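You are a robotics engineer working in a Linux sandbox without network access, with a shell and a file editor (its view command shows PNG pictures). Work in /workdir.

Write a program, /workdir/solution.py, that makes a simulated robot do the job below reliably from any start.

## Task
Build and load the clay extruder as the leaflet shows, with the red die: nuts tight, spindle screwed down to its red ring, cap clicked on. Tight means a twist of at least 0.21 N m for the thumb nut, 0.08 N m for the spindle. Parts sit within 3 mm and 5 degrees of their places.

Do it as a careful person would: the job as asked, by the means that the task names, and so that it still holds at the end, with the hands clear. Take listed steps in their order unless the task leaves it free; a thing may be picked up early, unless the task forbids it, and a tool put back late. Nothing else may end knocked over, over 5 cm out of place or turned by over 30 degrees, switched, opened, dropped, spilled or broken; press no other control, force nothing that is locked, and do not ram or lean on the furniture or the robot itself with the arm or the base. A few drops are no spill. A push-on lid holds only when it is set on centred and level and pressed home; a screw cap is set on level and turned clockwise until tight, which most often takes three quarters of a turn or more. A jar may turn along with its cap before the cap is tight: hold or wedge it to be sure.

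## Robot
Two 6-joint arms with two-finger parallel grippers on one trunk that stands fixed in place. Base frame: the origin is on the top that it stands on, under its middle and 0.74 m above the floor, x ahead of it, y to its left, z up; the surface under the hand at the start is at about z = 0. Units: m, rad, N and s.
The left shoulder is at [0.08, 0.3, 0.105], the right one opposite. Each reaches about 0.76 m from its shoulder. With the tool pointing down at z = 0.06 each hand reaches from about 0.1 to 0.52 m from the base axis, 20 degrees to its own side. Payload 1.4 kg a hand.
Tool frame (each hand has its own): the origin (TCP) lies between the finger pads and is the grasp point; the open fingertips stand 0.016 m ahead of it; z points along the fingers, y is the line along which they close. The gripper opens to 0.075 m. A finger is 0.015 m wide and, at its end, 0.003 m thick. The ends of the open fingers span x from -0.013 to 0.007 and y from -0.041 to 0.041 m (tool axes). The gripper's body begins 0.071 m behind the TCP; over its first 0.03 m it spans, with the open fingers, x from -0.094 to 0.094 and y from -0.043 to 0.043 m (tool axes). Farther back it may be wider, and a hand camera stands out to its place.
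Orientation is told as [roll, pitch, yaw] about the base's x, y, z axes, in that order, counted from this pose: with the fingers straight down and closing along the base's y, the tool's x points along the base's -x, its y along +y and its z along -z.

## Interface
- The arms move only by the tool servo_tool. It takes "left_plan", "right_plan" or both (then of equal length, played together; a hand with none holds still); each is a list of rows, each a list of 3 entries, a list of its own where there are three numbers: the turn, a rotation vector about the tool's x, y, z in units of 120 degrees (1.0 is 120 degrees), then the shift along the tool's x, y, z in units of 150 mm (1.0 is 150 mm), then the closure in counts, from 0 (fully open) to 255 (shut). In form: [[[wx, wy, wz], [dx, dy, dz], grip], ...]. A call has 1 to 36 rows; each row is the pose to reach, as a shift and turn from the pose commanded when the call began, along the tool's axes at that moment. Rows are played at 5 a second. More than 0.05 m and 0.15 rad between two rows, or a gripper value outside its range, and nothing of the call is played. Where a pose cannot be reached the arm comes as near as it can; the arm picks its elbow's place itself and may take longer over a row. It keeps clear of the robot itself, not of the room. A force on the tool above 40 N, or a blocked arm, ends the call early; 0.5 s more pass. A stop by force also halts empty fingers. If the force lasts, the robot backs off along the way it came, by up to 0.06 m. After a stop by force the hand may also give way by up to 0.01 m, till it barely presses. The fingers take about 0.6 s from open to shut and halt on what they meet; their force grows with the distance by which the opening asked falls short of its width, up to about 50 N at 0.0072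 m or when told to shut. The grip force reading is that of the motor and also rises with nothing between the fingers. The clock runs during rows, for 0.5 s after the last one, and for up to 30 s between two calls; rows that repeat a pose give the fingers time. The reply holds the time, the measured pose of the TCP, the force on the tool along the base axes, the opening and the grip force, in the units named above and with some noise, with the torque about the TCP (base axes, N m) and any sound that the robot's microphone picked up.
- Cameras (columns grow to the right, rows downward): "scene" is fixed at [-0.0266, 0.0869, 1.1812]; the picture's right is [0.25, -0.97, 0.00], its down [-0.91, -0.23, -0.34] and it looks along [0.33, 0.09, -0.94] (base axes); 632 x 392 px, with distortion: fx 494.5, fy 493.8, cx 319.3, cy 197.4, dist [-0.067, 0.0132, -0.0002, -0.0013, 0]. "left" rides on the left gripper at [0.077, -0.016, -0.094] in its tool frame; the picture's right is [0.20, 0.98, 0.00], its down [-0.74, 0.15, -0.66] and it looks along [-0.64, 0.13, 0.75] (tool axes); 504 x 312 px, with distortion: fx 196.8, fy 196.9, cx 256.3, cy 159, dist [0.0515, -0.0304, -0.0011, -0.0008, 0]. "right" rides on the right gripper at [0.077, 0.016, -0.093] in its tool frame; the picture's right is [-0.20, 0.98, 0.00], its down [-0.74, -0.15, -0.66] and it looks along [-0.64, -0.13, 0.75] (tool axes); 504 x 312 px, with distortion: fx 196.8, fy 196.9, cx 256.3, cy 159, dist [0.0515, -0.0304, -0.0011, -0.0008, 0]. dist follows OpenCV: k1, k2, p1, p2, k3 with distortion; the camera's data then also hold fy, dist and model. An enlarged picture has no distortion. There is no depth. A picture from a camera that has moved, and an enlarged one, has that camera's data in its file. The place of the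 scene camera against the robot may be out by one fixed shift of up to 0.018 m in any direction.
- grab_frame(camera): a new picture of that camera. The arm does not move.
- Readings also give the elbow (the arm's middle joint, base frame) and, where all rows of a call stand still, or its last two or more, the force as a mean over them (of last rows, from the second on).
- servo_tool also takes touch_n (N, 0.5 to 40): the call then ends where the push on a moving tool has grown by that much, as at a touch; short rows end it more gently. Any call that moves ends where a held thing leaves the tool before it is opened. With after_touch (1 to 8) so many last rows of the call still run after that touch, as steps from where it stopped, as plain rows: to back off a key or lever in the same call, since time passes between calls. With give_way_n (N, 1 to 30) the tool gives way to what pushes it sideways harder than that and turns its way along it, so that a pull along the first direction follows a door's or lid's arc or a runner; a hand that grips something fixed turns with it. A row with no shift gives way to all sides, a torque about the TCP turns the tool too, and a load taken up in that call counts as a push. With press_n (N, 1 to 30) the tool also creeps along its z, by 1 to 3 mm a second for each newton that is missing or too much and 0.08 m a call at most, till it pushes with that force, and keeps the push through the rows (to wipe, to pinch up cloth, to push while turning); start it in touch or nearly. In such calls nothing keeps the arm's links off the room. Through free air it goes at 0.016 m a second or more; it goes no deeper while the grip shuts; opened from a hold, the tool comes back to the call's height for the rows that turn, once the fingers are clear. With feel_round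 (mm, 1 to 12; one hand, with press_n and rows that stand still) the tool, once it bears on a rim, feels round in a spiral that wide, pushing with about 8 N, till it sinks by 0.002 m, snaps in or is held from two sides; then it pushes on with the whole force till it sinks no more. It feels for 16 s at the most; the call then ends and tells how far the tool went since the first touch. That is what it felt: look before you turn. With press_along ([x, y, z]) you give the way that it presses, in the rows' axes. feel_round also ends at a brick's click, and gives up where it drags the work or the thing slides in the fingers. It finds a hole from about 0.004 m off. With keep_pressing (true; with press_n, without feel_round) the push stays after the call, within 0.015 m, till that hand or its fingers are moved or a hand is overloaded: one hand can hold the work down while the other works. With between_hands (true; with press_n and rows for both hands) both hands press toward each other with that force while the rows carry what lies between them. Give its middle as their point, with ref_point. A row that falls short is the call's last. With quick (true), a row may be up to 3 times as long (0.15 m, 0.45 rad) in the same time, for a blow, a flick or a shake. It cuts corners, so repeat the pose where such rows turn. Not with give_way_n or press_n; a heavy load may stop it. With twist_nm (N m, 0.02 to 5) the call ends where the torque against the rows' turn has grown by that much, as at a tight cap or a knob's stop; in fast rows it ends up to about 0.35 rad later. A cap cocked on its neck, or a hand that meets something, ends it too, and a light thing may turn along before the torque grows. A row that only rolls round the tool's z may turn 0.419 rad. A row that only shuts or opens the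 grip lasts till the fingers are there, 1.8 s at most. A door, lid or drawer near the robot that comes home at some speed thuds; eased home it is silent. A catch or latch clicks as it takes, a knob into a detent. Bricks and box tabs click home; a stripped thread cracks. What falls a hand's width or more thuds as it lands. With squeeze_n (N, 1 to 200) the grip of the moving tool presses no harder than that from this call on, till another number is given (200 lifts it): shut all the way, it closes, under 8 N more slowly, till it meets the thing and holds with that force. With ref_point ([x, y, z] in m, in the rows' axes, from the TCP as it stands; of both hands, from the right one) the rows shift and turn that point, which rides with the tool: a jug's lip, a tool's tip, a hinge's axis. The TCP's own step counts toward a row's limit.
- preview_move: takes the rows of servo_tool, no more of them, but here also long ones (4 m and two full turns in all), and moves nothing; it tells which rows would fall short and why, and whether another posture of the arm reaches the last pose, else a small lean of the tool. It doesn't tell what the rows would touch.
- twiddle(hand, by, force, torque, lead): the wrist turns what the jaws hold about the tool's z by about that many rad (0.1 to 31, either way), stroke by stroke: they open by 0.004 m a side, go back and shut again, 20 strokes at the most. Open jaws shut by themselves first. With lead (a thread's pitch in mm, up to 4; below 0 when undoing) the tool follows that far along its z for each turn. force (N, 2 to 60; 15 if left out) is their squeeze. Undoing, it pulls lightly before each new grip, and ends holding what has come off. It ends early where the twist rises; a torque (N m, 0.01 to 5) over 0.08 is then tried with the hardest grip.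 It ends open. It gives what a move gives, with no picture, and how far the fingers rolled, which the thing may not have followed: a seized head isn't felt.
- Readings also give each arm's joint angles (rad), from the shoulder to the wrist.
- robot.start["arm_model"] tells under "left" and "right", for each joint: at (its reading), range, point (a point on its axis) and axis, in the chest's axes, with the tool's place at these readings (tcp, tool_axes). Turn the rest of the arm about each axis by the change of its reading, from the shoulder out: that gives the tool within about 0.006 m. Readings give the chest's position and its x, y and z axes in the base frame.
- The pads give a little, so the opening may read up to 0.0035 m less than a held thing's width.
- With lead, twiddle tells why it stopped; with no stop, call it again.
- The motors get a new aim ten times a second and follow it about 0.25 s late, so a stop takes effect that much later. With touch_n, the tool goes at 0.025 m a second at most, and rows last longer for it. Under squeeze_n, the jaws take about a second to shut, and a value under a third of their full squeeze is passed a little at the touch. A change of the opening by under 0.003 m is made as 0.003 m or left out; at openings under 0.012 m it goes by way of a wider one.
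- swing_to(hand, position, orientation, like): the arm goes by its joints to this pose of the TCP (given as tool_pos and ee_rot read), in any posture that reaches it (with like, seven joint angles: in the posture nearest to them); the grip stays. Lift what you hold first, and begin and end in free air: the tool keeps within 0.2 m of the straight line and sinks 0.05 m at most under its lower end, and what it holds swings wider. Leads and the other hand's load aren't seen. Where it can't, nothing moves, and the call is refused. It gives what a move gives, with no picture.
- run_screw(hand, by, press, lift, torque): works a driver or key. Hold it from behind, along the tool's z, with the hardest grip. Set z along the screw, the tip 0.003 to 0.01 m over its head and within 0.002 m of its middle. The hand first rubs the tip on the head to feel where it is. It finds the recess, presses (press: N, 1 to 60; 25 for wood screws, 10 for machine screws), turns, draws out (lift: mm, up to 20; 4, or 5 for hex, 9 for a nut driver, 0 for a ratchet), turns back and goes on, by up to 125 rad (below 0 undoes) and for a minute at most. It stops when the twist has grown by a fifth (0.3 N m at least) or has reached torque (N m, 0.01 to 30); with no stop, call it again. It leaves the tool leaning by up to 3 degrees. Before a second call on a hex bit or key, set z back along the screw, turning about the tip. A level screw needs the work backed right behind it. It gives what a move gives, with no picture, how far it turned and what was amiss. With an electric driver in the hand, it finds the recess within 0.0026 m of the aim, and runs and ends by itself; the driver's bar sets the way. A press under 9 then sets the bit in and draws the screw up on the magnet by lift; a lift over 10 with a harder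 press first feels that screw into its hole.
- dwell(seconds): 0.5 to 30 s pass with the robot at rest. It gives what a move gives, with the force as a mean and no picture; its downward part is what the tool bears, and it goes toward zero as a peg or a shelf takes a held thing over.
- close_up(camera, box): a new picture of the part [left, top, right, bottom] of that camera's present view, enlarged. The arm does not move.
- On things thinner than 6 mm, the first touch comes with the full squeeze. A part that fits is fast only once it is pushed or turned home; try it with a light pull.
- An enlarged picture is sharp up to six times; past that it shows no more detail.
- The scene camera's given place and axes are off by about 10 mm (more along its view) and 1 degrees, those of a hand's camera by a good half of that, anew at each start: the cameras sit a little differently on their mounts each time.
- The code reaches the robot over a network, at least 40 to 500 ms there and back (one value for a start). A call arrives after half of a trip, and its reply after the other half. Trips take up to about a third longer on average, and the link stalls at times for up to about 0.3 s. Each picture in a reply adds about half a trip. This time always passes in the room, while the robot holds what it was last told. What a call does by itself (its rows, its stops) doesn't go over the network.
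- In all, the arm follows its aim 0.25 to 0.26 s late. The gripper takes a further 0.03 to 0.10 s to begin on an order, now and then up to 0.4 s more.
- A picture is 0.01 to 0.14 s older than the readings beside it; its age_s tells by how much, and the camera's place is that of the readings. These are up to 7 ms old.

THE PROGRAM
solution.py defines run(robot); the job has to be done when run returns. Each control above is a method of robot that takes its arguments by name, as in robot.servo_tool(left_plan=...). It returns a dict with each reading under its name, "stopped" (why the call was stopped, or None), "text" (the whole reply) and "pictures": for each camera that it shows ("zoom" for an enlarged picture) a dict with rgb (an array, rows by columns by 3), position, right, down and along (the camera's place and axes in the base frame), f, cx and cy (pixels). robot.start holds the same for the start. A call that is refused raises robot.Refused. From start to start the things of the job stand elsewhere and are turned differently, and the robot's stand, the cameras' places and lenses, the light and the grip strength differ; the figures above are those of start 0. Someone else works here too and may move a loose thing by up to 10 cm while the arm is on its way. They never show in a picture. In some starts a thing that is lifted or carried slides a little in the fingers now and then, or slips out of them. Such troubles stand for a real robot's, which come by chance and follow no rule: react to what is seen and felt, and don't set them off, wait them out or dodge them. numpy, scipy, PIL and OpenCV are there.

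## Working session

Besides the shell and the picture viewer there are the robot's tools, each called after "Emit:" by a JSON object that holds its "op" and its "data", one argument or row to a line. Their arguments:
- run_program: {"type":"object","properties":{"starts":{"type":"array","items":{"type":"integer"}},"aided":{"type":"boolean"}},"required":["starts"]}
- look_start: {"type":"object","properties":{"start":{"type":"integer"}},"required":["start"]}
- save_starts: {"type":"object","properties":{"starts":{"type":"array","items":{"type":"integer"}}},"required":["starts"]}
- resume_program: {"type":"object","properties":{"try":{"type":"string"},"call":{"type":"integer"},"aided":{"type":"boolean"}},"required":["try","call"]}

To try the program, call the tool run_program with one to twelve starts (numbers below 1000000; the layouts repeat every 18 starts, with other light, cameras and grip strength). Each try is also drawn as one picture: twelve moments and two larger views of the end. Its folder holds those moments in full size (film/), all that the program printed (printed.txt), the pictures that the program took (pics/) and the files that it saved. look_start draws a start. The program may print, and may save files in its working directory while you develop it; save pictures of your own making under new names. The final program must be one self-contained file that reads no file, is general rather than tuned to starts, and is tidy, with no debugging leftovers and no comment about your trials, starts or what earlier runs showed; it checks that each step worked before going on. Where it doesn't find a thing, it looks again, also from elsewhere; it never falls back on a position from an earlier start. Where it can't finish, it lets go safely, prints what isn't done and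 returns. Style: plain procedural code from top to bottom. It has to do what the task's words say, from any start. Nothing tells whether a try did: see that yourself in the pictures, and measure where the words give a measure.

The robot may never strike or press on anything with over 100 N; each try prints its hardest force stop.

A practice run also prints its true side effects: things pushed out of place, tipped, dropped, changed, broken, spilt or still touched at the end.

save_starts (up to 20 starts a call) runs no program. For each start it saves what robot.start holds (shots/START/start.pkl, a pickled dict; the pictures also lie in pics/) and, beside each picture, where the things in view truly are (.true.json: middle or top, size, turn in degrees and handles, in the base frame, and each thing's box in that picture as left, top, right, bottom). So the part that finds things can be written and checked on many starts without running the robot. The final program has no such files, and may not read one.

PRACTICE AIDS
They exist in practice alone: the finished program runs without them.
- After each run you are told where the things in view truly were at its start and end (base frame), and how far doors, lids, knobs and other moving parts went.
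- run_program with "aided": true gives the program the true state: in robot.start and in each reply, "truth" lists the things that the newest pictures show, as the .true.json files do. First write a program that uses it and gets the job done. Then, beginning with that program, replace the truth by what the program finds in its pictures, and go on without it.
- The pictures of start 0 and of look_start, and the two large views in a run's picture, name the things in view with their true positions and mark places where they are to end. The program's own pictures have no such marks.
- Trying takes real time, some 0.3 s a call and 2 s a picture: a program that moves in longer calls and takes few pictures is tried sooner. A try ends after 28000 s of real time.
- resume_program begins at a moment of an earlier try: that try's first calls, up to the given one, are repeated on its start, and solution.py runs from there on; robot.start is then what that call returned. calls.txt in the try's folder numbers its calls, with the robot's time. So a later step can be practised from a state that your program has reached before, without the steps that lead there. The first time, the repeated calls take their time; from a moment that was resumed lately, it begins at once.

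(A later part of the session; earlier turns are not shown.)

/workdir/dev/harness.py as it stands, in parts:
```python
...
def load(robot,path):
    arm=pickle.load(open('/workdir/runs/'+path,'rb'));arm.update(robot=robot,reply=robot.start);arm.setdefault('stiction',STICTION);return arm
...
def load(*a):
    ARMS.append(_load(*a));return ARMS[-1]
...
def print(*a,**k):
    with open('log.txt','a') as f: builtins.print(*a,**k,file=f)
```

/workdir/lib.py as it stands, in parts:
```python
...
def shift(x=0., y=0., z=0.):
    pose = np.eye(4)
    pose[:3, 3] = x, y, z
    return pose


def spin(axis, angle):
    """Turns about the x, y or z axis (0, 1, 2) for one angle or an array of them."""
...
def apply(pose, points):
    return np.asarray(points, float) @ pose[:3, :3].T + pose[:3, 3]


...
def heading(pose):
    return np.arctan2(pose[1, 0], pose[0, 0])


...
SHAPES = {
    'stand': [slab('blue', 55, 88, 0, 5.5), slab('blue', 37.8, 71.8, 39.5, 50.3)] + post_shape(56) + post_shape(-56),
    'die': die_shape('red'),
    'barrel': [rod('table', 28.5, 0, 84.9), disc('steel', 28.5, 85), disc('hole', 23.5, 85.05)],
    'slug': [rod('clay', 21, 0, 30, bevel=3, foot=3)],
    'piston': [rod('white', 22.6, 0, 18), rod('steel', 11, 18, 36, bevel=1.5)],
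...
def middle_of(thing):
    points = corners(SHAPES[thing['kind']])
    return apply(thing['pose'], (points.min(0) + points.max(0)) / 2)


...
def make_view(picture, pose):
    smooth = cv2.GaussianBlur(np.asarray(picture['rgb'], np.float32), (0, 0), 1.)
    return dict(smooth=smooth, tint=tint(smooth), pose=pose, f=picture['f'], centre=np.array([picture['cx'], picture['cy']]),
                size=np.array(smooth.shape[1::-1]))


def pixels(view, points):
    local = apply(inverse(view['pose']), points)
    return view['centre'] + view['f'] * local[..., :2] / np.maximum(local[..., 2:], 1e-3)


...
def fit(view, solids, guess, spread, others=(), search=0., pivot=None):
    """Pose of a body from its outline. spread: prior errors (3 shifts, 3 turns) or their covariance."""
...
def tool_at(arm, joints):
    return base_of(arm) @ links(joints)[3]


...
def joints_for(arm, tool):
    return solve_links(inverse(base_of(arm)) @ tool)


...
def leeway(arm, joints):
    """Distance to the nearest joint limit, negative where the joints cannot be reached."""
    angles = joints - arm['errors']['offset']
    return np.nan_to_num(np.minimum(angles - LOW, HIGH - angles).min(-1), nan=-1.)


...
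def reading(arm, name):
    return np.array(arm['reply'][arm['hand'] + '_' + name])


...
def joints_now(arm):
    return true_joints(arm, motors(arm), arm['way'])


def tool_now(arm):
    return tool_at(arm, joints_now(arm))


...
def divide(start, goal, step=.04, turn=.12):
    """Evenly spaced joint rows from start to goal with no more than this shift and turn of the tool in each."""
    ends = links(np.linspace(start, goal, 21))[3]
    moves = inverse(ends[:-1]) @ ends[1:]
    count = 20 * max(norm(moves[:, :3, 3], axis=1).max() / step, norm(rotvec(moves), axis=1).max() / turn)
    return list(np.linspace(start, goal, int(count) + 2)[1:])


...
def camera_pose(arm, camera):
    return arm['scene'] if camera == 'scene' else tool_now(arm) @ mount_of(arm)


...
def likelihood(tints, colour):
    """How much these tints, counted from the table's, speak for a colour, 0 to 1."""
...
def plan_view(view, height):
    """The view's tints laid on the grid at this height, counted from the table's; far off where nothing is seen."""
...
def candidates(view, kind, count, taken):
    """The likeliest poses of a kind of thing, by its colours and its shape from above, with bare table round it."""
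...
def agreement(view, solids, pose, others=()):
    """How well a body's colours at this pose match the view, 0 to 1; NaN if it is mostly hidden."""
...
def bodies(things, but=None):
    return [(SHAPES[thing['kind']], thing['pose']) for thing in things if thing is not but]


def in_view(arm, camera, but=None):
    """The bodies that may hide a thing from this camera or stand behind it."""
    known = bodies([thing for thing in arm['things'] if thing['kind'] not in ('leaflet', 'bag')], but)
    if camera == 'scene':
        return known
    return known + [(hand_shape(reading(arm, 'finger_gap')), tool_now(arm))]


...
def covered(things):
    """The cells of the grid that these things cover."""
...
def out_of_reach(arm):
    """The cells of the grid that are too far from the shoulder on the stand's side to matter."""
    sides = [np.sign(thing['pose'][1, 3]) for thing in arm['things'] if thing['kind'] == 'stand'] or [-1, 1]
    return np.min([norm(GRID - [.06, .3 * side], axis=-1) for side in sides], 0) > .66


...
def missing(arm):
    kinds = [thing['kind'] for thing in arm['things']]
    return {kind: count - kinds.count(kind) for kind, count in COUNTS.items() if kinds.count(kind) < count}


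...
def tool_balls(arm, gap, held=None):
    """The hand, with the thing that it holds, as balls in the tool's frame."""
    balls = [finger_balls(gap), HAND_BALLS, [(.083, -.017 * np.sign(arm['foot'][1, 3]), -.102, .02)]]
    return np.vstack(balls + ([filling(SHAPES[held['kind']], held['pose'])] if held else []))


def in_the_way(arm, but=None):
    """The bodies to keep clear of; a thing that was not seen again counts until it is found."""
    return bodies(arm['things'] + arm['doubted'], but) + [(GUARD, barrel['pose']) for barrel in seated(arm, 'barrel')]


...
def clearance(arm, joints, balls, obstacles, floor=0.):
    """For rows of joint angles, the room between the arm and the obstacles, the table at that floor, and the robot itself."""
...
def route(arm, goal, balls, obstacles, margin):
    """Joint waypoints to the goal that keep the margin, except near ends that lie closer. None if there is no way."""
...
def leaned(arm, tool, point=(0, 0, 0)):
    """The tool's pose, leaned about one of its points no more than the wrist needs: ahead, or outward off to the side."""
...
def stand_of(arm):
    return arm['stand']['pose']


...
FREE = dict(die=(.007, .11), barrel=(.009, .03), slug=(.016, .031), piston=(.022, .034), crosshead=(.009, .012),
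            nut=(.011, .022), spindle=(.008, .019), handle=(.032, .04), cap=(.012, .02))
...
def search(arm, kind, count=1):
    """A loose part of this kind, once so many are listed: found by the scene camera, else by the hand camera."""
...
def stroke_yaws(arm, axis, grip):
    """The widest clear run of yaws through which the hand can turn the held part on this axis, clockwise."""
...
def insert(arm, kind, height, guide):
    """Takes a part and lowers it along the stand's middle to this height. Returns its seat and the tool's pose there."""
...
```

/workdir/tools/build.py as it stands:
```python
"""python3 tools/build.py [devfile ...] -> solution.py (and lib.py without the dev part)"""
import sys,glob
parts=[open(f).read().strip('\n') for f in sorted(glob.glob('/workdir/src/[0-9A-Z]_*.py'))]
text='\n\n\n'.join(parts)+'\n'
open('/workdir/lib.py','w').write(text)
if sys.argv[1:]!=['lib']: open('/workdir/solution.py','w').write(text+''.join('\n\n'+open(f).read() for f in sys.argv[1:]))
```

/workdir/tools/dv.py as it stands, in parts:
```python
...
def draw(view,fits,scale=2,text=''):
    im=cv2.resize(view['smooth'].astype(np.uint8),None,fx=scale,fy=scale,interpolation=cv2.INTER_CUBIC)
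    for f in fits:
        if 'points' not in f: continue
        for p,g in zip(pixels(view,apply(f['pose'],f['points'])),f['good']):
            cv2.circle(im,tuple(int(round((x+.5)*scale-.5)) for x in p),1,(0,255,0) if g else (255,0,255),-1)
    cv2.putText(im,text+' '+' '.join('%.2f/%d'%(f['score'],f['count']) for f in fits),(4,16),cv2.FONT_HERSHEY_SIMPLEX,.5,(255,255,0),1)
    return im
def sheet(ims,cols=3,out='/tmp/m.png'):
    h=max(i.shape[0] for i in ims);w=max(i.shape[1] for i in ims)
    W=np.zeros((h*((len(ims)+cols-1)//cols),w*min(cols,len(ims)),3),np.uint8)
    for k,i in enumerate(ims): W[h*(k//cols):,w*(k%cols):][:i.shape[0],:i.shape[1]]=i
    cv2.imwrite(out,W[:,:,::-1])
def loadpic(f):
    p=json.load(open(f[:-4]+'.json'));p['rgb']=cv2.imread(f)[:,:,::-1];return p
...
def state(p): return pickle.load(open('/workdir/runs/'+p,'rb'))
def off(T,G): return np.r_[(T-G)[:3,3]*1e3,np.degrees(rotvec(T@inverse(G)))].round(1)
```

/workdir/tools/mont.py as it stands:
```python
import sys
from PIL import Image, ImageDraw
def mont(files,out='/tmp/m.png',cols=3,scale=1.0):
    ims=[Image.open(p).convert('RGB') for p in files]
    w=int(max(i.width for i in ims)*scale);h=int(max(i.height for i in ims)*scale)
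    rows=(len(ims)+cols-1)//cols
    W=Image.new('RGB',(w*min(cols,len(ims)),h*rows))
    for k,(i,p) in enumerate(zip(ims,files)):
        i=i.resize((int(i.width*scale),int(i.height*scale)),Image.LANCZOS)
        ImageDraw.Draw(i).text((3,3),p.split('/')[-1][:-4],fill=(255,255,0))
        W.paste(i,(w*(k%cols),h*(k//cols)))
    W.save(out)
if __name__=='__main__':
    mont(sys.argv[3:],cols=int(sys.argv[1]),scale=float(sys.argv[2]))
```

View /tmp/a.png

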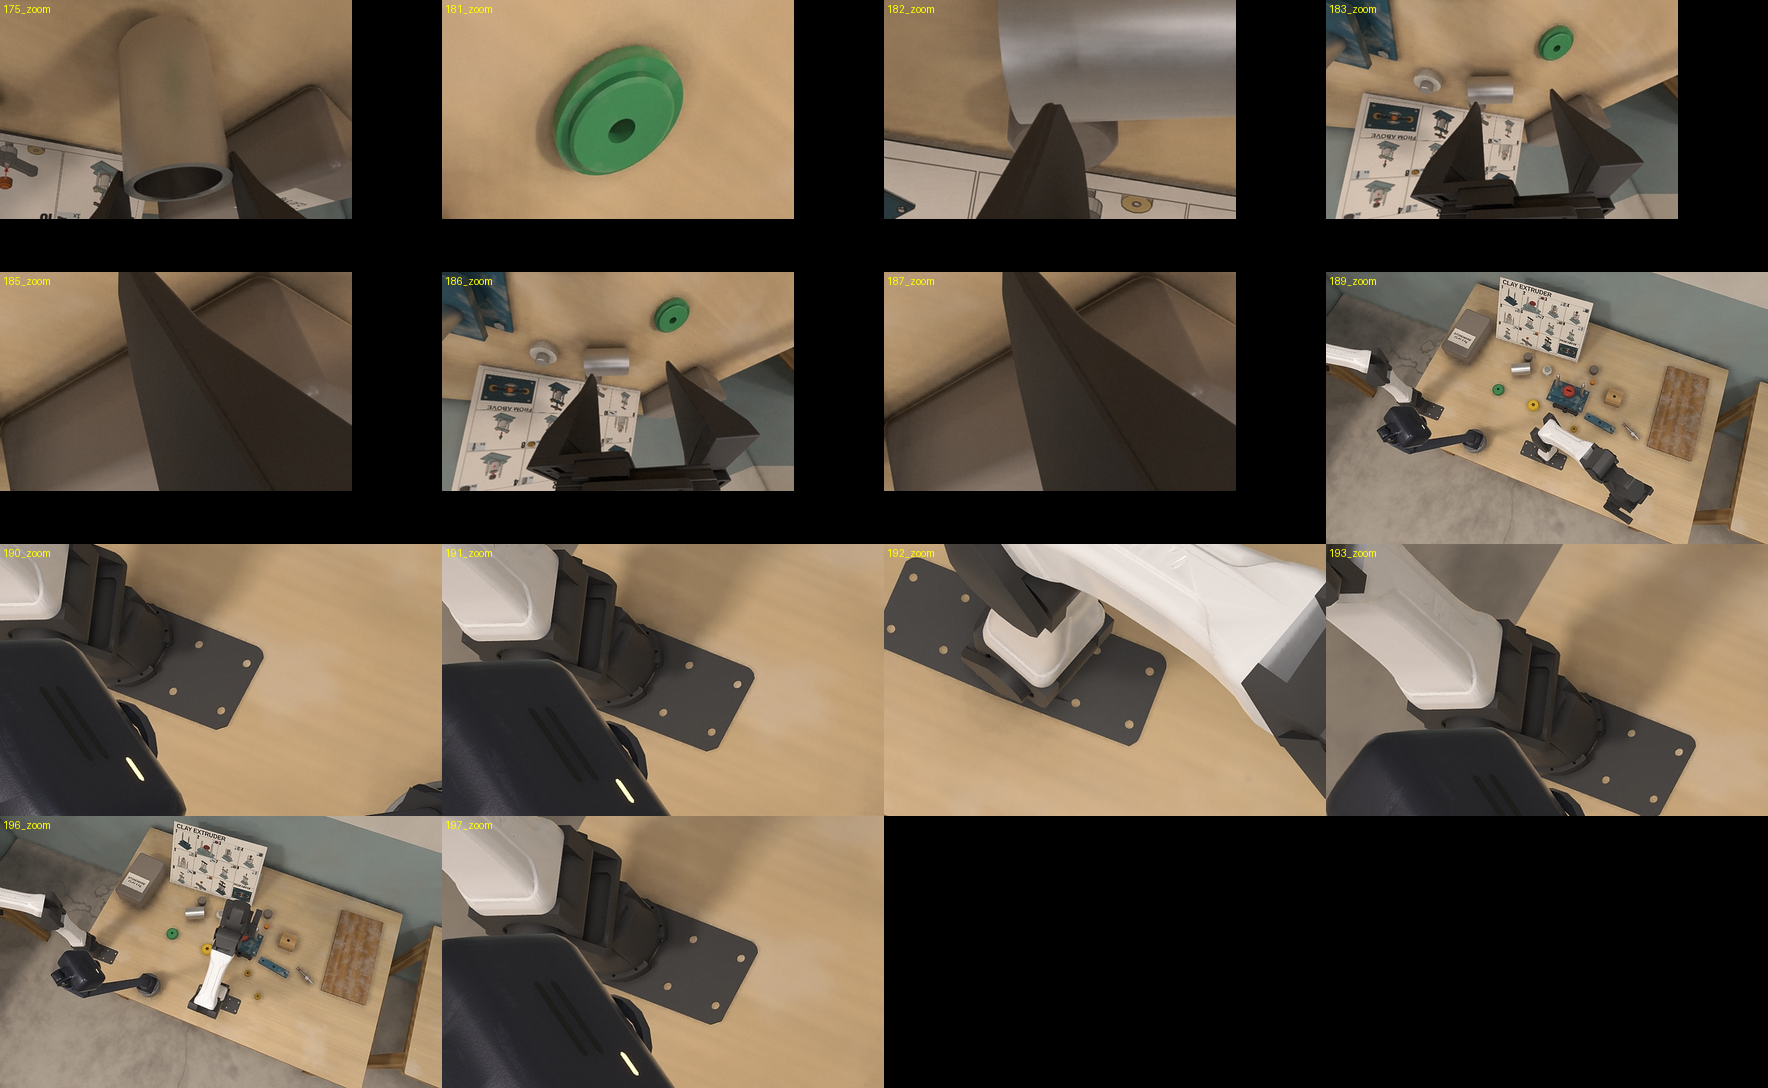

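View /tmp/b.png

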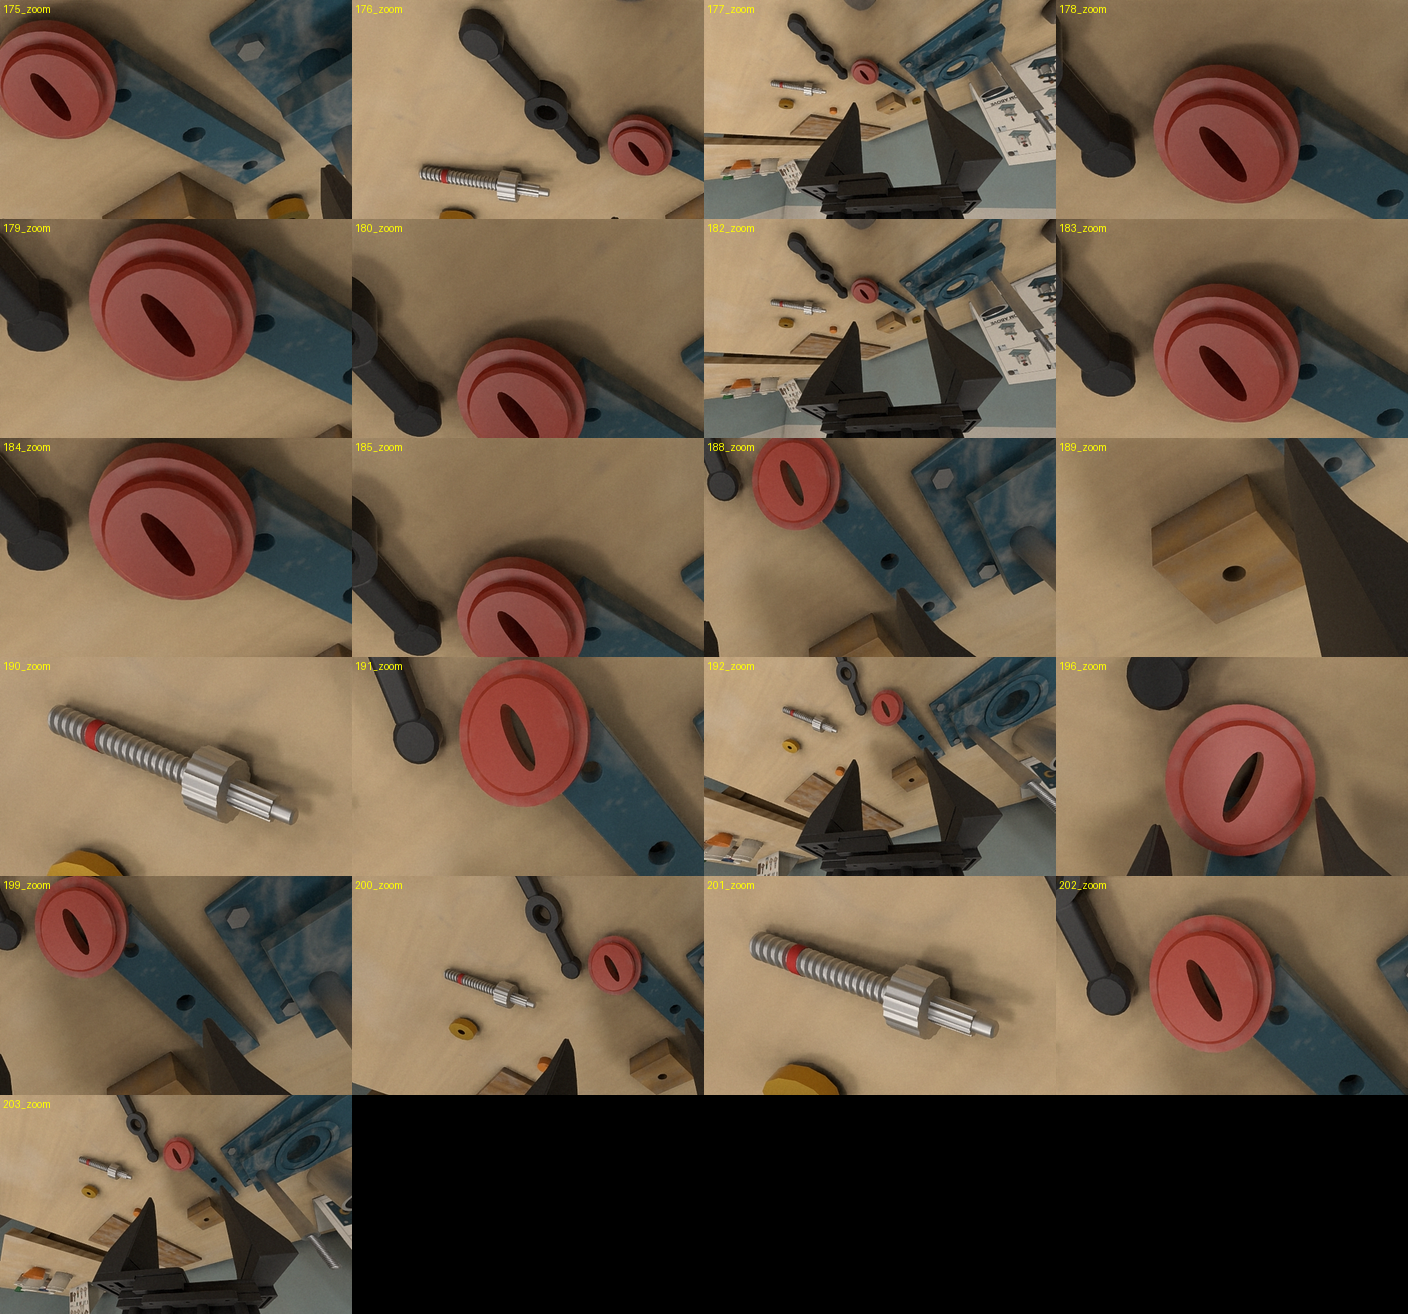

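```bash
cd /workdir && python3 tools/build.py lib && ls runs/051_start46/*.pkl && cat > /tmp/a.py <<'E'
import sys;sys.path.insert(0,'/workdir/tools');sys.path.insert(0,'/workdir')
from dv import *
arm=state('051_start46/state_11.pkl')
print(arm['held'], arm['barred'], joints_now(arm), leeway(arm,joints_now(arm)))
print(tool_now(arm))
balls=tool_balls(arm,reading(arm,'finger_gap'),arm['held'])
q=joints_now(arm)
print('room',clearance(arm,q,balls,in_the_way(arm)),clearance(arm,q,balls,[]))
for t in arm['things']+arm['doubted']: print(t['kind'],t['pose'][:3,3]*1e3,clearance(arm,q,balls,bodies([t]),floor=-1))
T=tool_now(arm)
for up,back in ((.025, 0), (.06, 0), (.1, 0), (0, .05), (0, .1)):
    j=joints_for(arm,leaned(arm,shift(z=up)@T@shift(z=-back)));print(up,back,j,leeway(arm,j),clearance(arm,j,balls,in_the_way(arm)))
E
python3 /tmp/a.py
```

```text
runs/051_start46/moves.pkl
runs/051_start46/state_01.pkl
runs/051_start46/state_02.pkl
runs/051_start46/state_03.pkl
runs/051_start46/state_04.pkl
runs/051_start46/state_05.pkl
runs/051_start46/state_06.pkl
runs/051_start46/state_07.pkl
runs/051_start46/state_08.pkl
runs/051_start46/state_09.pkl
runs/051_start46/state_10.pkl
runs/051_start46/state_11.pkl
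runs/051_start46/state_12.pkl
runs/051_start46/state_13.pkl
{'kind': 'spindle', 'pose': array([[-0.59, -0.  , -0.81,  0.05],
       [ 0.  ,  1.  , -0.01,  0.  ],
       [ 0.81, -0.  , -0.59,  0.04],
       [ 0.  ,  0.  ,  0.  ,  1.  ]])} [] [ 2.28  0.09  2.26  1.14 -0.38  0.79] 0.2243130594027658
[[ 0.86 -0.    0.51  0.03]
 [-0.   -1.   -0.   -0.12]
 [ 0.51  0.   -0.86  0.04]
 [ 0.    0.    0.    1.  ]]
room [0.02] [0.02]
leaflet [555.93  47.17   0.  ] [0.08]
stand [ 360.03 -188.67    0.  ] [0.08]
green die [258.45 123.54   0.  ] [0.08]
yellow die [252.01 -57.5    0.  ] [0.08]
cap [ 283.37 -511.08    0.  ] [0.08]
handle [ 194.59 -232.63    0.  ] [0.08]
block [ 428.47 -387.43    0.  ] [0.08]
die [ 360.03 -188.67   52.  ] [0.08]
barrel [ 360.03 -188.67   62.  ] [0.08]
slug [ 360.03 -188.67   68.  ] [0.08]
slug [ 360.03 -188.67   98.  ] [0.08]
piston [ 360.03 -188.67  128.  ] [0.08]
crosshead [ 360.03 -188.67  167.  ] [0.08]
nut [ 359.05 -132.68  181.  ] [0.08]
nut [ 361.   -244.66  181.  ] [0.08]
0.025 0 [ 2.27  0.04  2.21  1.25 -0.38  0.8 ] 0.22591024744462374 [0.05]
0.06 0 [ 2.27 -0.01  2.11  1.39 -0.38  0.8 ] 0.12879030466878127 [0.08]
0.1 0 [ 2.38 -0.08  2.08  1.49 -0.56  0.59] 0.031066435459594643 [0.12]
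0 0.05 [ 2.35  0.08  2.08  1.35 -0.36  0.72] 0.14985472396517618 [0.07]
0 0.1 [ 2.42  0.11  1.88  1.55 -0.33  0.66] -0.03280303729153111 [-1.]
```

```bash
cd /workdir && cat > /tmp/a.py <<'E'
import sys;sys.path.insert(0,'/workdir/tools');sys.path.insert(0,'/workdir')
from dv import *
import lib
arm=state('051_start46/state_11.pkl')
seat = stand_of(arm) @ shift(z=.1655);axis = shift(*seat[:3, 3] + [0, 0, .012])
yaws = stroke_yaws(arm, axis, inverse(arm['held']['pose']))
goal=joints_for(arm, leaned(arm, shift(z=FREE['spindle'][1]) @ axis @ spin(2, yaws[0]) @ inverse(arm['held']['pose'])))
balls=tool_balls(arm,reading(arm,'finger_gap'),arm['held'])
print(goal,clearance(arm,goal,balls,in_the_way(arm)))
q=joints_now(arm)
for k in range(3):
  t=time.time();print(route(arm,goal,balls,in_the_way(arm),.025*(1,.5,.3)[k]),time.time()-t)
T=tool_now(arm)
j=joints_for(arm,leaned(arm,shift(z=.06)@T))
print(clearance(arm,np.array(divide(q,j,.012,.06)),balls,in_the_way(arm)))
for dq in np.arange(0,2.2,.1):
    k=j-[dq,0,0,0,0,0];print('%.1f'%dq,clearance(arm,k,balls,in_the_way(arm))*1e3,clearance(arm,k,balls,[])*1e3,tool_at(arm,k)[:3,3])
E
python3 /tmp/a.py
```

```text
[-0.    0.04  1.38  1.48  0.92  1.28] [0.01]
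None 5.028019428253174
None 5.339672327041626
None 5.7235426902771
[0.03 0.04 0.05 0.06 0.07 0.08]
0.0 [84.76] [84.76] [ 0.03 -0.12  0.1 ]
0.1 [85.13] [85.13] [ 0.05 -0.12  0.1 ]
0.2 [32.16] [32.16] [ 0.07 -0.12  0.11]
0.3 [-36.69] [-36.69] [ 0.08 -0.12  0.11]
0.4 [-100.6] [-100.6] [ 0.1  -0.12  0.11]
0.5 [-139.99] [-139.99] [ 0.12 -0.13  0.11]
0.6 [-112.35] [-112.35] [ 0.14 -0.14  0.11]
0.7 [-50.83] [-50.83] [ 0.15 -0.14  0.11]
0.8 [17.47] [17.47] [ 0.17 -0.15  0.11]
0.9 [73.28] [87.37] [ 0.18 -0.17  0.11]
1.0 [72.32] [88.21] [ 0.19 -0.18  0.11]
1.1 [73.44] [88.46] [ 0.2  -0.19  0.11]
1.2 [72.8] [88.68] [ 0.21 -0.21  0.11]
1.3 [71.76] [88.88] [ 0.22 -0.22  0.11]
1.4 [66.13] [89.03] [ 0.23 -0.24  0.11]
1.5 [46.31] [89.16] [ 0.24 -0.26  0.11]
1.6 [24.84] [89.25] [ 0.24 -0.27  0.11]
1.7 [10.75] [89.3] [ 0.24 -0.29  0.11]
1.8 [5.44] [89.32] [ 0.24 -0.31  0.11]
1.9 [-1.53] [89.29] [ 0.24 -0.33  0.11]
2.0 [-13.96] [89.23] [ 0.23 -0.35  0.11]
2.1 [-21.18] [89.14] [ 0.23 -0.36  0.11]
```

```bash
cd /workdir && cat > /tmp/a.py <<'E'
import glob,pickle,numpy as np
for d in sorted(glob.glob('runs/05*/')):
    M=[];f=open(d+'moves.pkl','rb')
    try:
        while 1: M.append(pickle.load(f))
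    except EOFError: pass
    h=M[-1]['hand'];s=1 if h=='left' else -1
    v=[(-s*m['q1'][0],m['t'],m['held']) for m in M if m['hand']==h]
    big=[(round(a,2),int(t),k) for a,t,k in v if a>1.5]
    print(d,h,'%.2f'%max(v,key=lambda x:x[0])[0],len(big),big[::max(1,len(big)//6)])
E
python3 /tmp/a.py; grep -h "laid" runs/05*/log.txt | tr -d '\n' | sed 's/  laid//g'
```

```text
runs/050_start18/ left 1.49 0 []
runs/050_start19/ right 1.81 4 [(np.float64(1.68), 120, None), (np.float64(1.81), 125, None), (np.float64(1.64), 131, None), (np.float64(1.8), 135, None)]
runs/050_start20/ left 1.46 0 []
runs/050_start22/ right 1.43 0 []
runs/050_start24/ left 1.51 1 [(np.float64(1.51), 1339, None)]
runs/050_start25/ left 1.46 0 []
runs/050_start26/ left 1.45 0 []
runs/050_start27/ right 1.69 1 [(np.float64(1.69), 51, None)]
runs/050_start28/ right 1.73 2 [(np.float64(1.73), 90, None), (np.float64(1.66), 103, None)]
runs/050_start29/ left 1.28 0 []
runs/050_start32/ left 1.46 0 []
runs/050_start35/ left 1.36 0 []
runs/051_start21/ right 1.42 0 []
runs/051_start23/ right 1.48 0 []
runs/051_start30/ right 1.53 1 [(np.float64(1.53), 52, None)]
runs/051_start31/ left 1.26 0 []
runs/051_start33/ right 1.72 5 [(np.float64(1.67), 122, None), (np.float64(1.66), 127, None), (np.float64(1.61), 131, None), (np.float64(1.72), 136, None), (np.float64(1.53), 1431, None)]
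runs/051_start34/ right 1.20 0 []
runs/051_start36/ left 1.48 0 []
runs/051_start37/ right 1.84 6 [(np.float64(1.66), 79, None), (np.float64(1.84), 1573, 'spindle'), (np.float64(1.83), 1583, 'spindle'), (np.float64(1.83), 1585, 'spindle'), (np.float64(1.83), 1588, None), (np.float64(1.69), 1591, None)]
runs/051_start40/ right 1.61 2 [(np.float64(1.61), 123, None), (np.float64(1.57), 128, None)]
runs/051_start46/ right 2.36 8 [(np.float64(1.5), 93, None), (np.float64(1.53), 120, None), (np.float64(1.68), 1325, None), (np.float64(2.36), 1335, None), (np.float64(2.33), 1340, None), (np.float64(2.28), 1342, None), (np.float64(2.28), 1345, None), (np.float64(2.28), 1348, 'spindle')]
runs/051_start47/ left 1.39 0 []
runs/051_start53/ left 1.42 0 []
 [141.5 -25.3  25.8] [165.8 693.4  24.4] [  35.4 -549.8   26.4] [ 283.2 -400.8   21.1] [  56.7 -743.3   13.7] [  48.8 -594.1   24.4] [ 50.9 622.4  24. ] [  68.6 -621.4   26.2] [195.1 -46.   20.1] [157.9  59.7  23.5] [234.9 144.3  20. ] [ 32.7 583.3  24. ] [102.  519.2  20.5] [ 24.6 622.7  24.6] [119.8  50.   20. ] [179.8  35.9  24.4] [ 154.4 -104.4   23.5] [139.3 -88.3  26.4] [131.7 -67.8  20.2] [361.3  25.1  23.5] [  51.9 -526.9   20.5] [104.7 125.3  24. ] [ 64.6 120.9  20.5] [142.6 -64.5  23.5] [318.3 145.8  20.9] [  47.5 -493.    20.5] [ 175.3 -687.6   23.4] [197.4  79.5  20. ] [117.9 -90.7  26.4] [116.7 -66.4  23.5] [ 13.9 511.9  36.7] [144.8 751.5  24. ] [ 241.6 -574.2   26.4] [  82.8 -108.    20.5] [  27.2 -640.7   23.4] [157.4 -85.7  24. ] [110.9 511.2  25.8] [ 97.8 601.3  24.4] [  60.  -535.6   26.4] [ 142.3 -562.3   21.1] [  52.4 -112.8   20.5] [ 129.3 -703.2   24.4] [ 308.3 -521.6   26.2] [  32.1 -120.    20.5] [265.2  53.1  25.3] [176.3 165.9  20.4] [361.7 514.1  24. ] [344.  147.4  20.5] [112.4 112.8  38. ] [178.8 740.   24.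 ]
```

```bash
cd /workdir && grep -v "kept$\|^  held\|^  lower\|^  guide" runs/051_start31/log.txt | cut -c1-150 | head -70; python3 - <<'E'
import subprocess,glob,re
run='051_start31'
C=[l.split() for l in open(f'runs/{run}/calls.txt')]
print([ (c[0],c[1]) for c in C if c[3]=='close_up'][:60])
E
```

```text
# calibrate 56.2
# take_stock 169.3
  at search < take_stock t 320.7
Setback: the spindle is not to be found.
  at search < take_stock t 471.6
Setback: the spindle is not to be found.
  at search < take_stock t 619.6
Setback: the spindle is not to be found.
  at search < take_stock t 770.0
Setback: the spindle is not to be found.
  at search < take_stock t 921.1
Setback: the spindle is not to be found.
  not seen bag FORGOTTEN
  at search < take_stock t 1078.2
Setback: the spindle is not to be found.
# seat_die 1078.2
  grasp 1090 die True lean 10 [246.1 349.3   0.5] at 0 yaw -0  gap 44.1
  inspect die [-0.2 -0.1 -0.5  0.4  1.  -0. ] 1.00/142 []
# seat_barrel 1158.5
  grasp 1166 barrel True lean 32 [400.6 663.3  -3. ] at -1 yaw 45  gap 56.6
  inspect barrel [ 0.9 -0.7 -1.8  0.1  0.2 -0. ] 0.89/149 []
# load_slug 1209.6
  grasp 1216 slug True lean 12 [387.1 538.1  -3. ] at -0 yaw 30  gap 41.3
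  bore 0.32
# load_slug 1267.4
  grasp 1273 slug True lean 24 [487.  630.6  -3. ] at -0 yaw 45  gap 41.7
  bore 0.38
# seat_piston 1330.8
  grasp 1336 piston True lean 12 [461.8 398.3  -3. ] at -0 yaw -15  gap 21.1
  bore 1.11
# seat_crosshead 1395.0
  grasp 1400 crosshead True lean 0 [259.4 126.1  -3. ] at 0 yaw 180  gap 32.0
  inspect crosshead [ 1.5 -1.7 -3.5 -1.8 -4.3 -0.5] 0.95/104 []
# fasten_nut 1459.7
  grasp 1466 nut True lean 30 [338.  140.3  -1.9] at -0 yaw -30  gap 28.5
116 116 116 116 116 115 116 116 115 116 116 116 116 115 115 116 116 116 115 114 115 [True 0.54 1]   inspect nut [-0.3  0.4 -1.9 -0.6  0.2  0. ] 0.96/1
# fasten_nut 1874.3
  grasp 1882 nut True lean 30 [181.1  63.4  -2.1] at -0 yaw -75  gap 28.9
116 116 116 116 115 115 116 115 115 115 115 116 115 115 115 115 116 115 115 112 21! 23! 68! [True 0.94 23]   inspect nut [ 1.5  0.5 -2.8  0.3 -0.1  0.
# fasten_spindle 2294.9
  at search < take < start_thread < screw_in < fasten_spindle t 2446.3
Setback: the spindle is not to be found.
  at search < take < start_thread < screw_in < fasten_spindle t 2587.1
Setback: the spindle is not to be found.
  at search < take < start_thread < screw_in < fasten_spindle t 2737.6
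Setback: the spindle is not to be found.
  grasp 2785 spindle True lean 90 [144.8 286.    4. ] at -12 yaw 63  gap 13.3
  laid [ 13.9 511.9  36.7]
  grasp 2828 spindle True lean 56 [ 61.1 469.4   2.5] at 4 yaw -0  gap 26.9
120 120 120 120 120 120 120 120 120 120 120 120 120 120 119 120 120 120 120 107! 119 5! 120 [True 0.37 2]   guide crosshead [-1.2 -0.2 -0.8] 0.87/48
  ring 3.3 []
# seat_handle 3288.1
  grasp 3295 handle True lean 6 [124.1 481.2  -1.3] at 0 yaw -0  gap 26.9
  laid [144.8 751.5  24. ]
  grasp 3333 handle True lean 48 [147.2 750.7  -3. ] at 3 yaw 180  gap 26.9
  inspect handle [-0.3  0.8 -1.3 -0.4 -0.4  0.4] 0.98/128 []
# square_handle 3379.1
  inspect handle [ 0.2 -0.4 -0.5  0.3  2.   0.3] 0.79/131 []
# click_cap 3399.4
  grasp 3405 cap True lean 32 [173.4 175.3  -1.8] at -0 yaw -90  gap 21.1
  HEARD snap 3449.8
  inspect cap [-0.3 -0.3 -1.1  0.2 -0.7  0. ] 0.97/63 []
# stand_back 3455.1
Not done: the search for all parts.
[('7', '21.2'), ('8', '22.9'), ('9', '23.5'), ('10', '24.1'), ('11', '24.8'), ('12', '25.4'), ('13', '26.1'), ('14', '26.5'), ('15', '27.7'), ('16', '28.9'), ('17', '29.9'), ('18', '30.5'), ('19', '31.1'), ('20', '31.7'), ('21', '32.8'), ('22', '33.5'), ('23', '34.1'), ('24', '34.8'), ('25', '35.6'), ('26', '36.3'), ('27', '37.0'), ('28', '37.5'), ('29', '38.1'), ('30', '38.6'), ('31', '39.1'), ('32', '40.8'), ('33', '41.4'), ('34', '42.0'), ('35', '42.6'), ('38', '48.9'), ('39', '50.4'), ('40', '51.0'), ('41', '51.6'), ('42', '52.3'), ('45', '59.9'), ('46', '61.6'), ('47', '62.2'), ('48', '62.8'), ('49', '63.4'), ('53', '75.5'), ('54', '76.2'), ('58', '90.2'), ('59', '90.8'), ('62', '95.5'), ('63', '96.2'), ('67', '109.0'), ('68', '109.8'), ('71', '114.6'), ('72', '115.2'), ('75', '121.5'), ('76', '122.2'), ('79', '128.0'), ('80', '128.7'),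 ('83', '135.4'), ('84', '136.0'), ('87', '141.5'), ('88', '142.2'), ('91', '147.9'), ('92', '148.7'), ('95', '152.6')]
```

```bash
cd /workdir && cat > /tmp/w.py <<'E'
# whole views (not zoomed) between two times
import sys,glob,re,json,subprocess
run,t0,t1=sys.argv[1],float(sys.argv[2]),float(sys.argv[3])
C=[l.split() for l in open(f'runs/{run}/calls.txt')]
P=sorted(glob.glob(f'runs/{run}/pics/*_zoom.png'),key=lambda f:int(re.search(r'/(\d+)_',f.split('pics')[1])[1]))
Z=[c for c in C if c[3]=='close_up']
F=[]
for p,c in zip(P,Z):
    if t0<=float(c[1])<=t1:
        j=json.load(open(p[:-4]+'.json'))
        if j['f']<230 or (j['position'][2]>1 and j['f']<560): F.append(p)
print([f.split('/')[-1][:-9] for f in F])
subprocess.run(['python3','tools/mont.py',*(sys.argv[4:6] or ['4','.8']),*F[:int(sys.argv[6]) if len(sys.argv)>6 else 99]])
E
cp /tmp/w.py tools/whole.py; python3 tools/whole.py 051_start31 165 321 4 .7 16
```

```text
['126', '131', '133', '140', '146', '155', '168', '177', '186', '194', '205', '215', '224', '235', '244', '251', '259']
```

View /tmp/m.png

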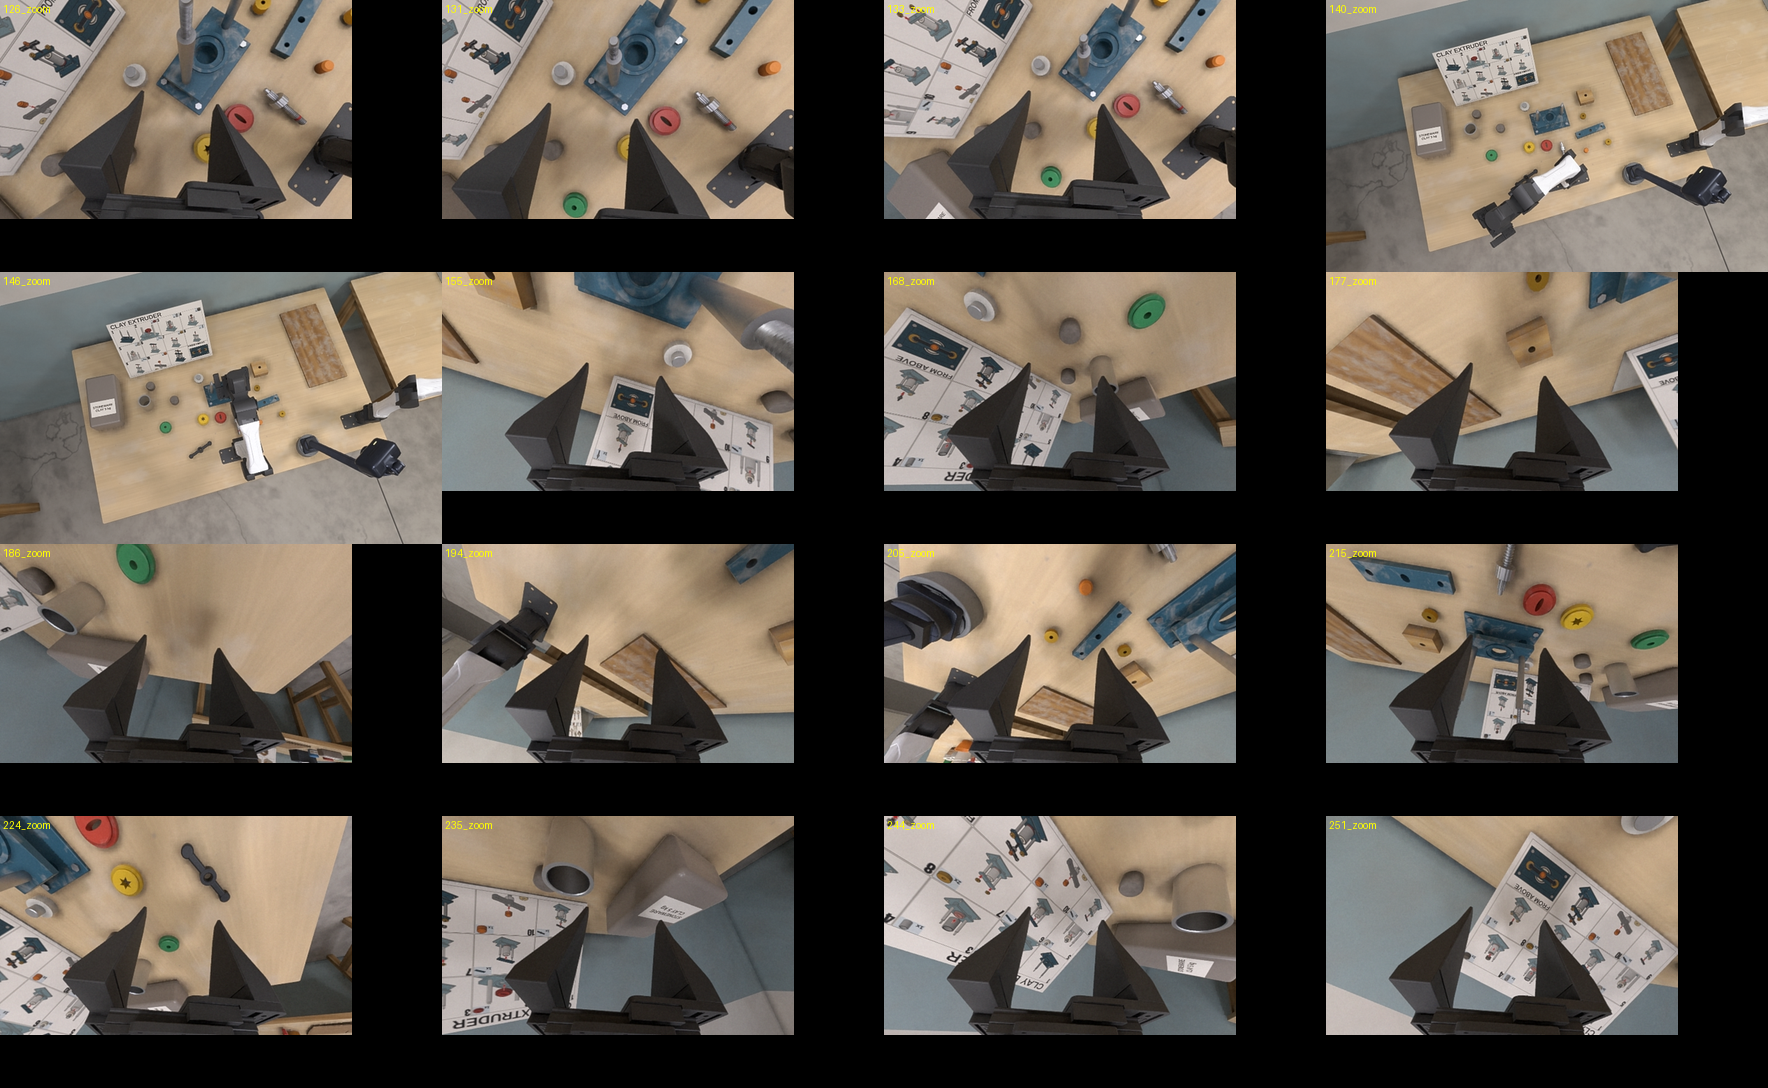

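```bash
cd /workdir && ls runs/051_start31/pics | sed -n '245,285p' | tr '\n' ' '; cat > /tmp/a.py <<'E'
import sys;sys.path.insert(0,'/workdir/tools');sys.path.insert(0,'/workdir')
from dv import *
import lib
arm=state('051_start31/state_01.pkl')
print(missing(arm))
v=make_view(loadpic('runs/051_start31/pics/133_zoom.png'),camera_pose(arm,'left'))
for t in arm['things']: print(t['kind'],t['pose'][:3,3]*1e3,end='; ')
print()
C=candidates(v,'spindle',8,covered(arm['things'])|out_of_reach(arm))
ims=[]
for c in C:
    print(middle_of(dict(kind='spindle',pose=c))*1e3,np.degrees(heading(c)))
im=v['smooth'].astype(np.uint8).copy()
for i,c in enumerate(C):
    p=pixels(v,apply(c,[(0,0,0),(0,0,.1)])).astype(int);cv2.line(im,tuple(p[0]),tuple(p[1]),(255,0,255),1);cv2.putText(im,str(i),tuple(p[0]),0,.5,(0,255,0))
pv=plan_view(v,.02)
L=np.dstack([likelihood(pv,'steel'),likelihood(pv,'red'),likelihood(pv,'table')])
sheet([cv2.resize(im,None,fx=2,fy=2),cv2.resize((L[:250,350:700]*255).astype(np.uint8),None,fx=2.5,fy=2.5)],2)
E
python3 /tmp/a.py
```

```text
1162_zoom.json 1162_zoom.png 1175_zoom.json 1175_zoom.png 1177_zoom.json 1177_zoom.png 1179_zoom.json 1179_zoom.png 117_zoom.json 117_zoom.png 118_zoom.json 118_zoom.png 121_zoom.json 121_zoom.png 123_zoom.json 123_zoom.png 126_zoom.json 126_zoom.png 127_zoom.json 127_zoom.png 1281_zoom.json 1281_zoom.png 1284_zoom.json 1284_zoom.png 1285_zoom.json 1285_zoom.png 1286_zoom.json 1286_zoom.png 1287_zoom.json 1287_zoom.png 1288_zoom.json 1288_zoom.png 1289_zoom.json 1289_zoom.png 1290_zoom.json 1290_zoom.png 1291_zoom.json 1291_zoom.png 1292_zoom.json 1292_zoom.png 1293_zoom.json {'spindle': 1}
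leaflet [565.26 508.33   0.  ]; stand [364.98 299.66   0.  ]; die [246.37 348.89   0.  ]; green die [272.1  610.09   0.  ]; yellow die [260.87 430.28   0.  ]; cap [171.27 176.99  -0.  ]; nut [336.55 139.03   0.  ]; nut [180.57  64.32   0.  ]; crosshead [258.41 127.65   0.  ]; handle [123.94 480.79   0.  ]; block [428.15  99.56   0.  ]; bag [458.22 848.52  -0.  ]; barrel [399.81 664.92   0.  ]; piston [462.44 397.19   0.  ]; slug [386.34 537.27  -0.  ]; slug [486.79 630.6    0.  ]; 
[197.01 285.09  12.43] -10.000000000000004
[222.99 282.41  12.43] 169.99999999999997
[ 83.   387.5   12.43] 180.0
[449.91 519.51  12.43] 80.0
[ 94.53 442.67  12.43] -20.000000000000043
[442.07 410.25  12.43] -30.00000000000003
[480.43 410.25  12.43] -150.00000000000003
[482.93 384.75  12.43] 150.0
```

View /tmp/m.png

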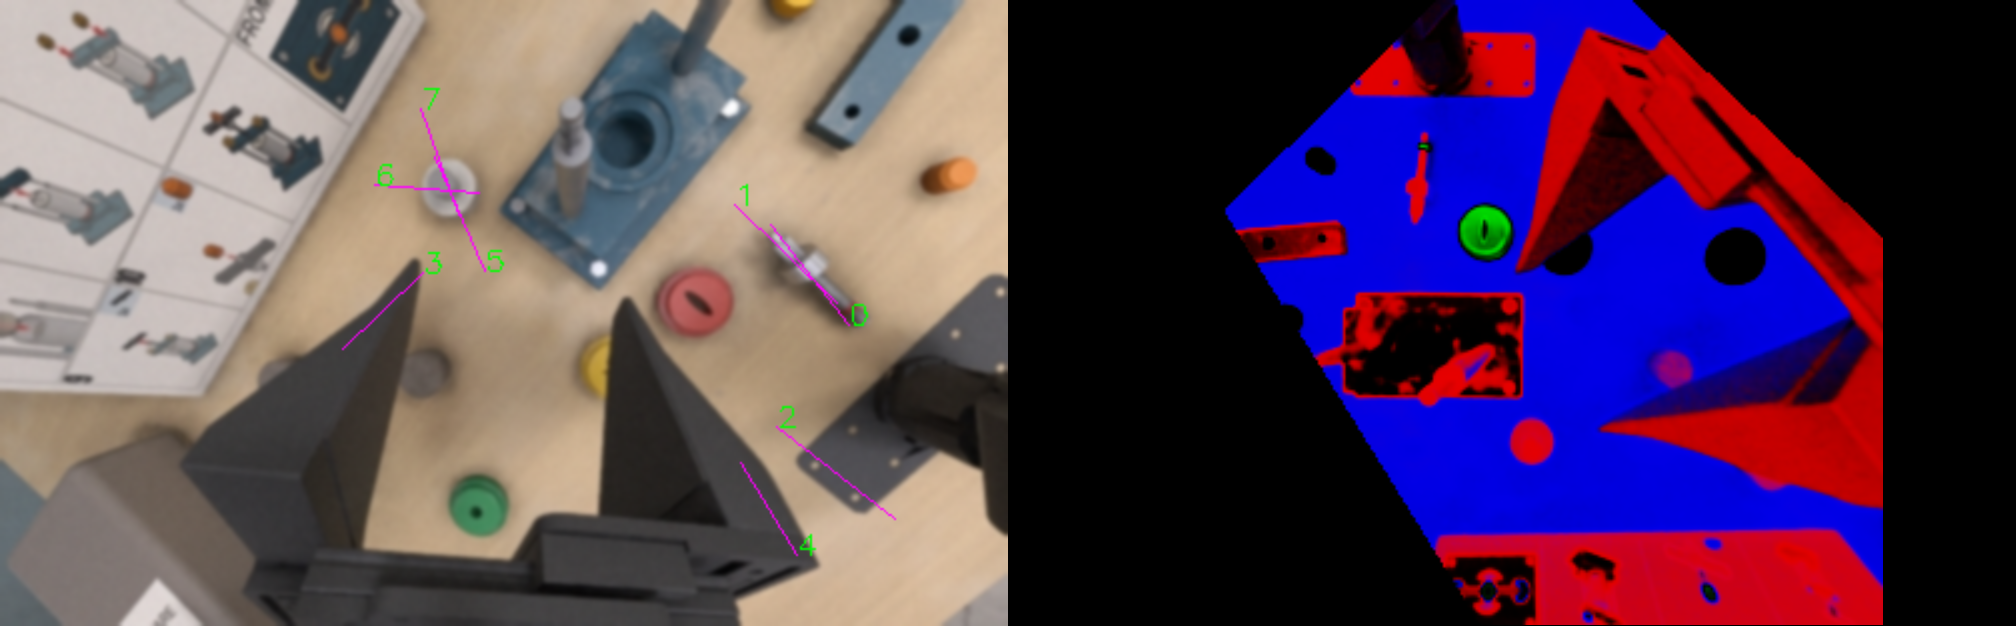

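```bash
cd /workdir && cat > /tmp/a.py <<'E'
import sys;sys.path.insert(0,'/workdir/tools');sys.path.insert(0,'/workdir')
from dv import *
import lib
arm=state('051_start31/state_01.pkl')
v=make_view(loadpic('runs/051_start31/pics/133_zoom.png'),camera_pose(arm,'left'))
C=candidates(v,'spindle',8,covered(arm['things'])|out_of_reach(arm))
v=make_view(loadpic('runs/051_start31/pics/134_zoom.png'),camera_pose(arm,'left'))
shape,others=SHAPES['spindle'],in_view(arm,'left');doubt=.01
spread = [doubt + .002, doubt + .002, .002, .01, .01, .15]
f1 = fit(v, shape, C[0], spread, others, search=doubt)
f2 = fit(v, shape, f1['pose'], spread, others, search=.003)
f3 = fit(dict(v,lenient=.6), shape, f2['pose'], spread, others)
for f in (f1,f2,f3): print(f['score'],f['count'],agreement(v,shape,f['pose'],others),off(f['pose'],C[0]))
sheet([draw(v,[f]) for f in (f1,f3)],2)
E
python3 /tmp/a.py
```

```text
0.2111111111111111 38 0.482132876520938 [-2.7 -4.9 -0.1  0.  -0.  -1.9]
0.21666666666666667 39 0.4833071135297188 [-2.9 -4.9 -0.4  0.  -0.  -2. ]
0.30726256983240224 55 0.5139260767959405 [-2.5 -4.8  0.   0.   0.1 -1.2]
```

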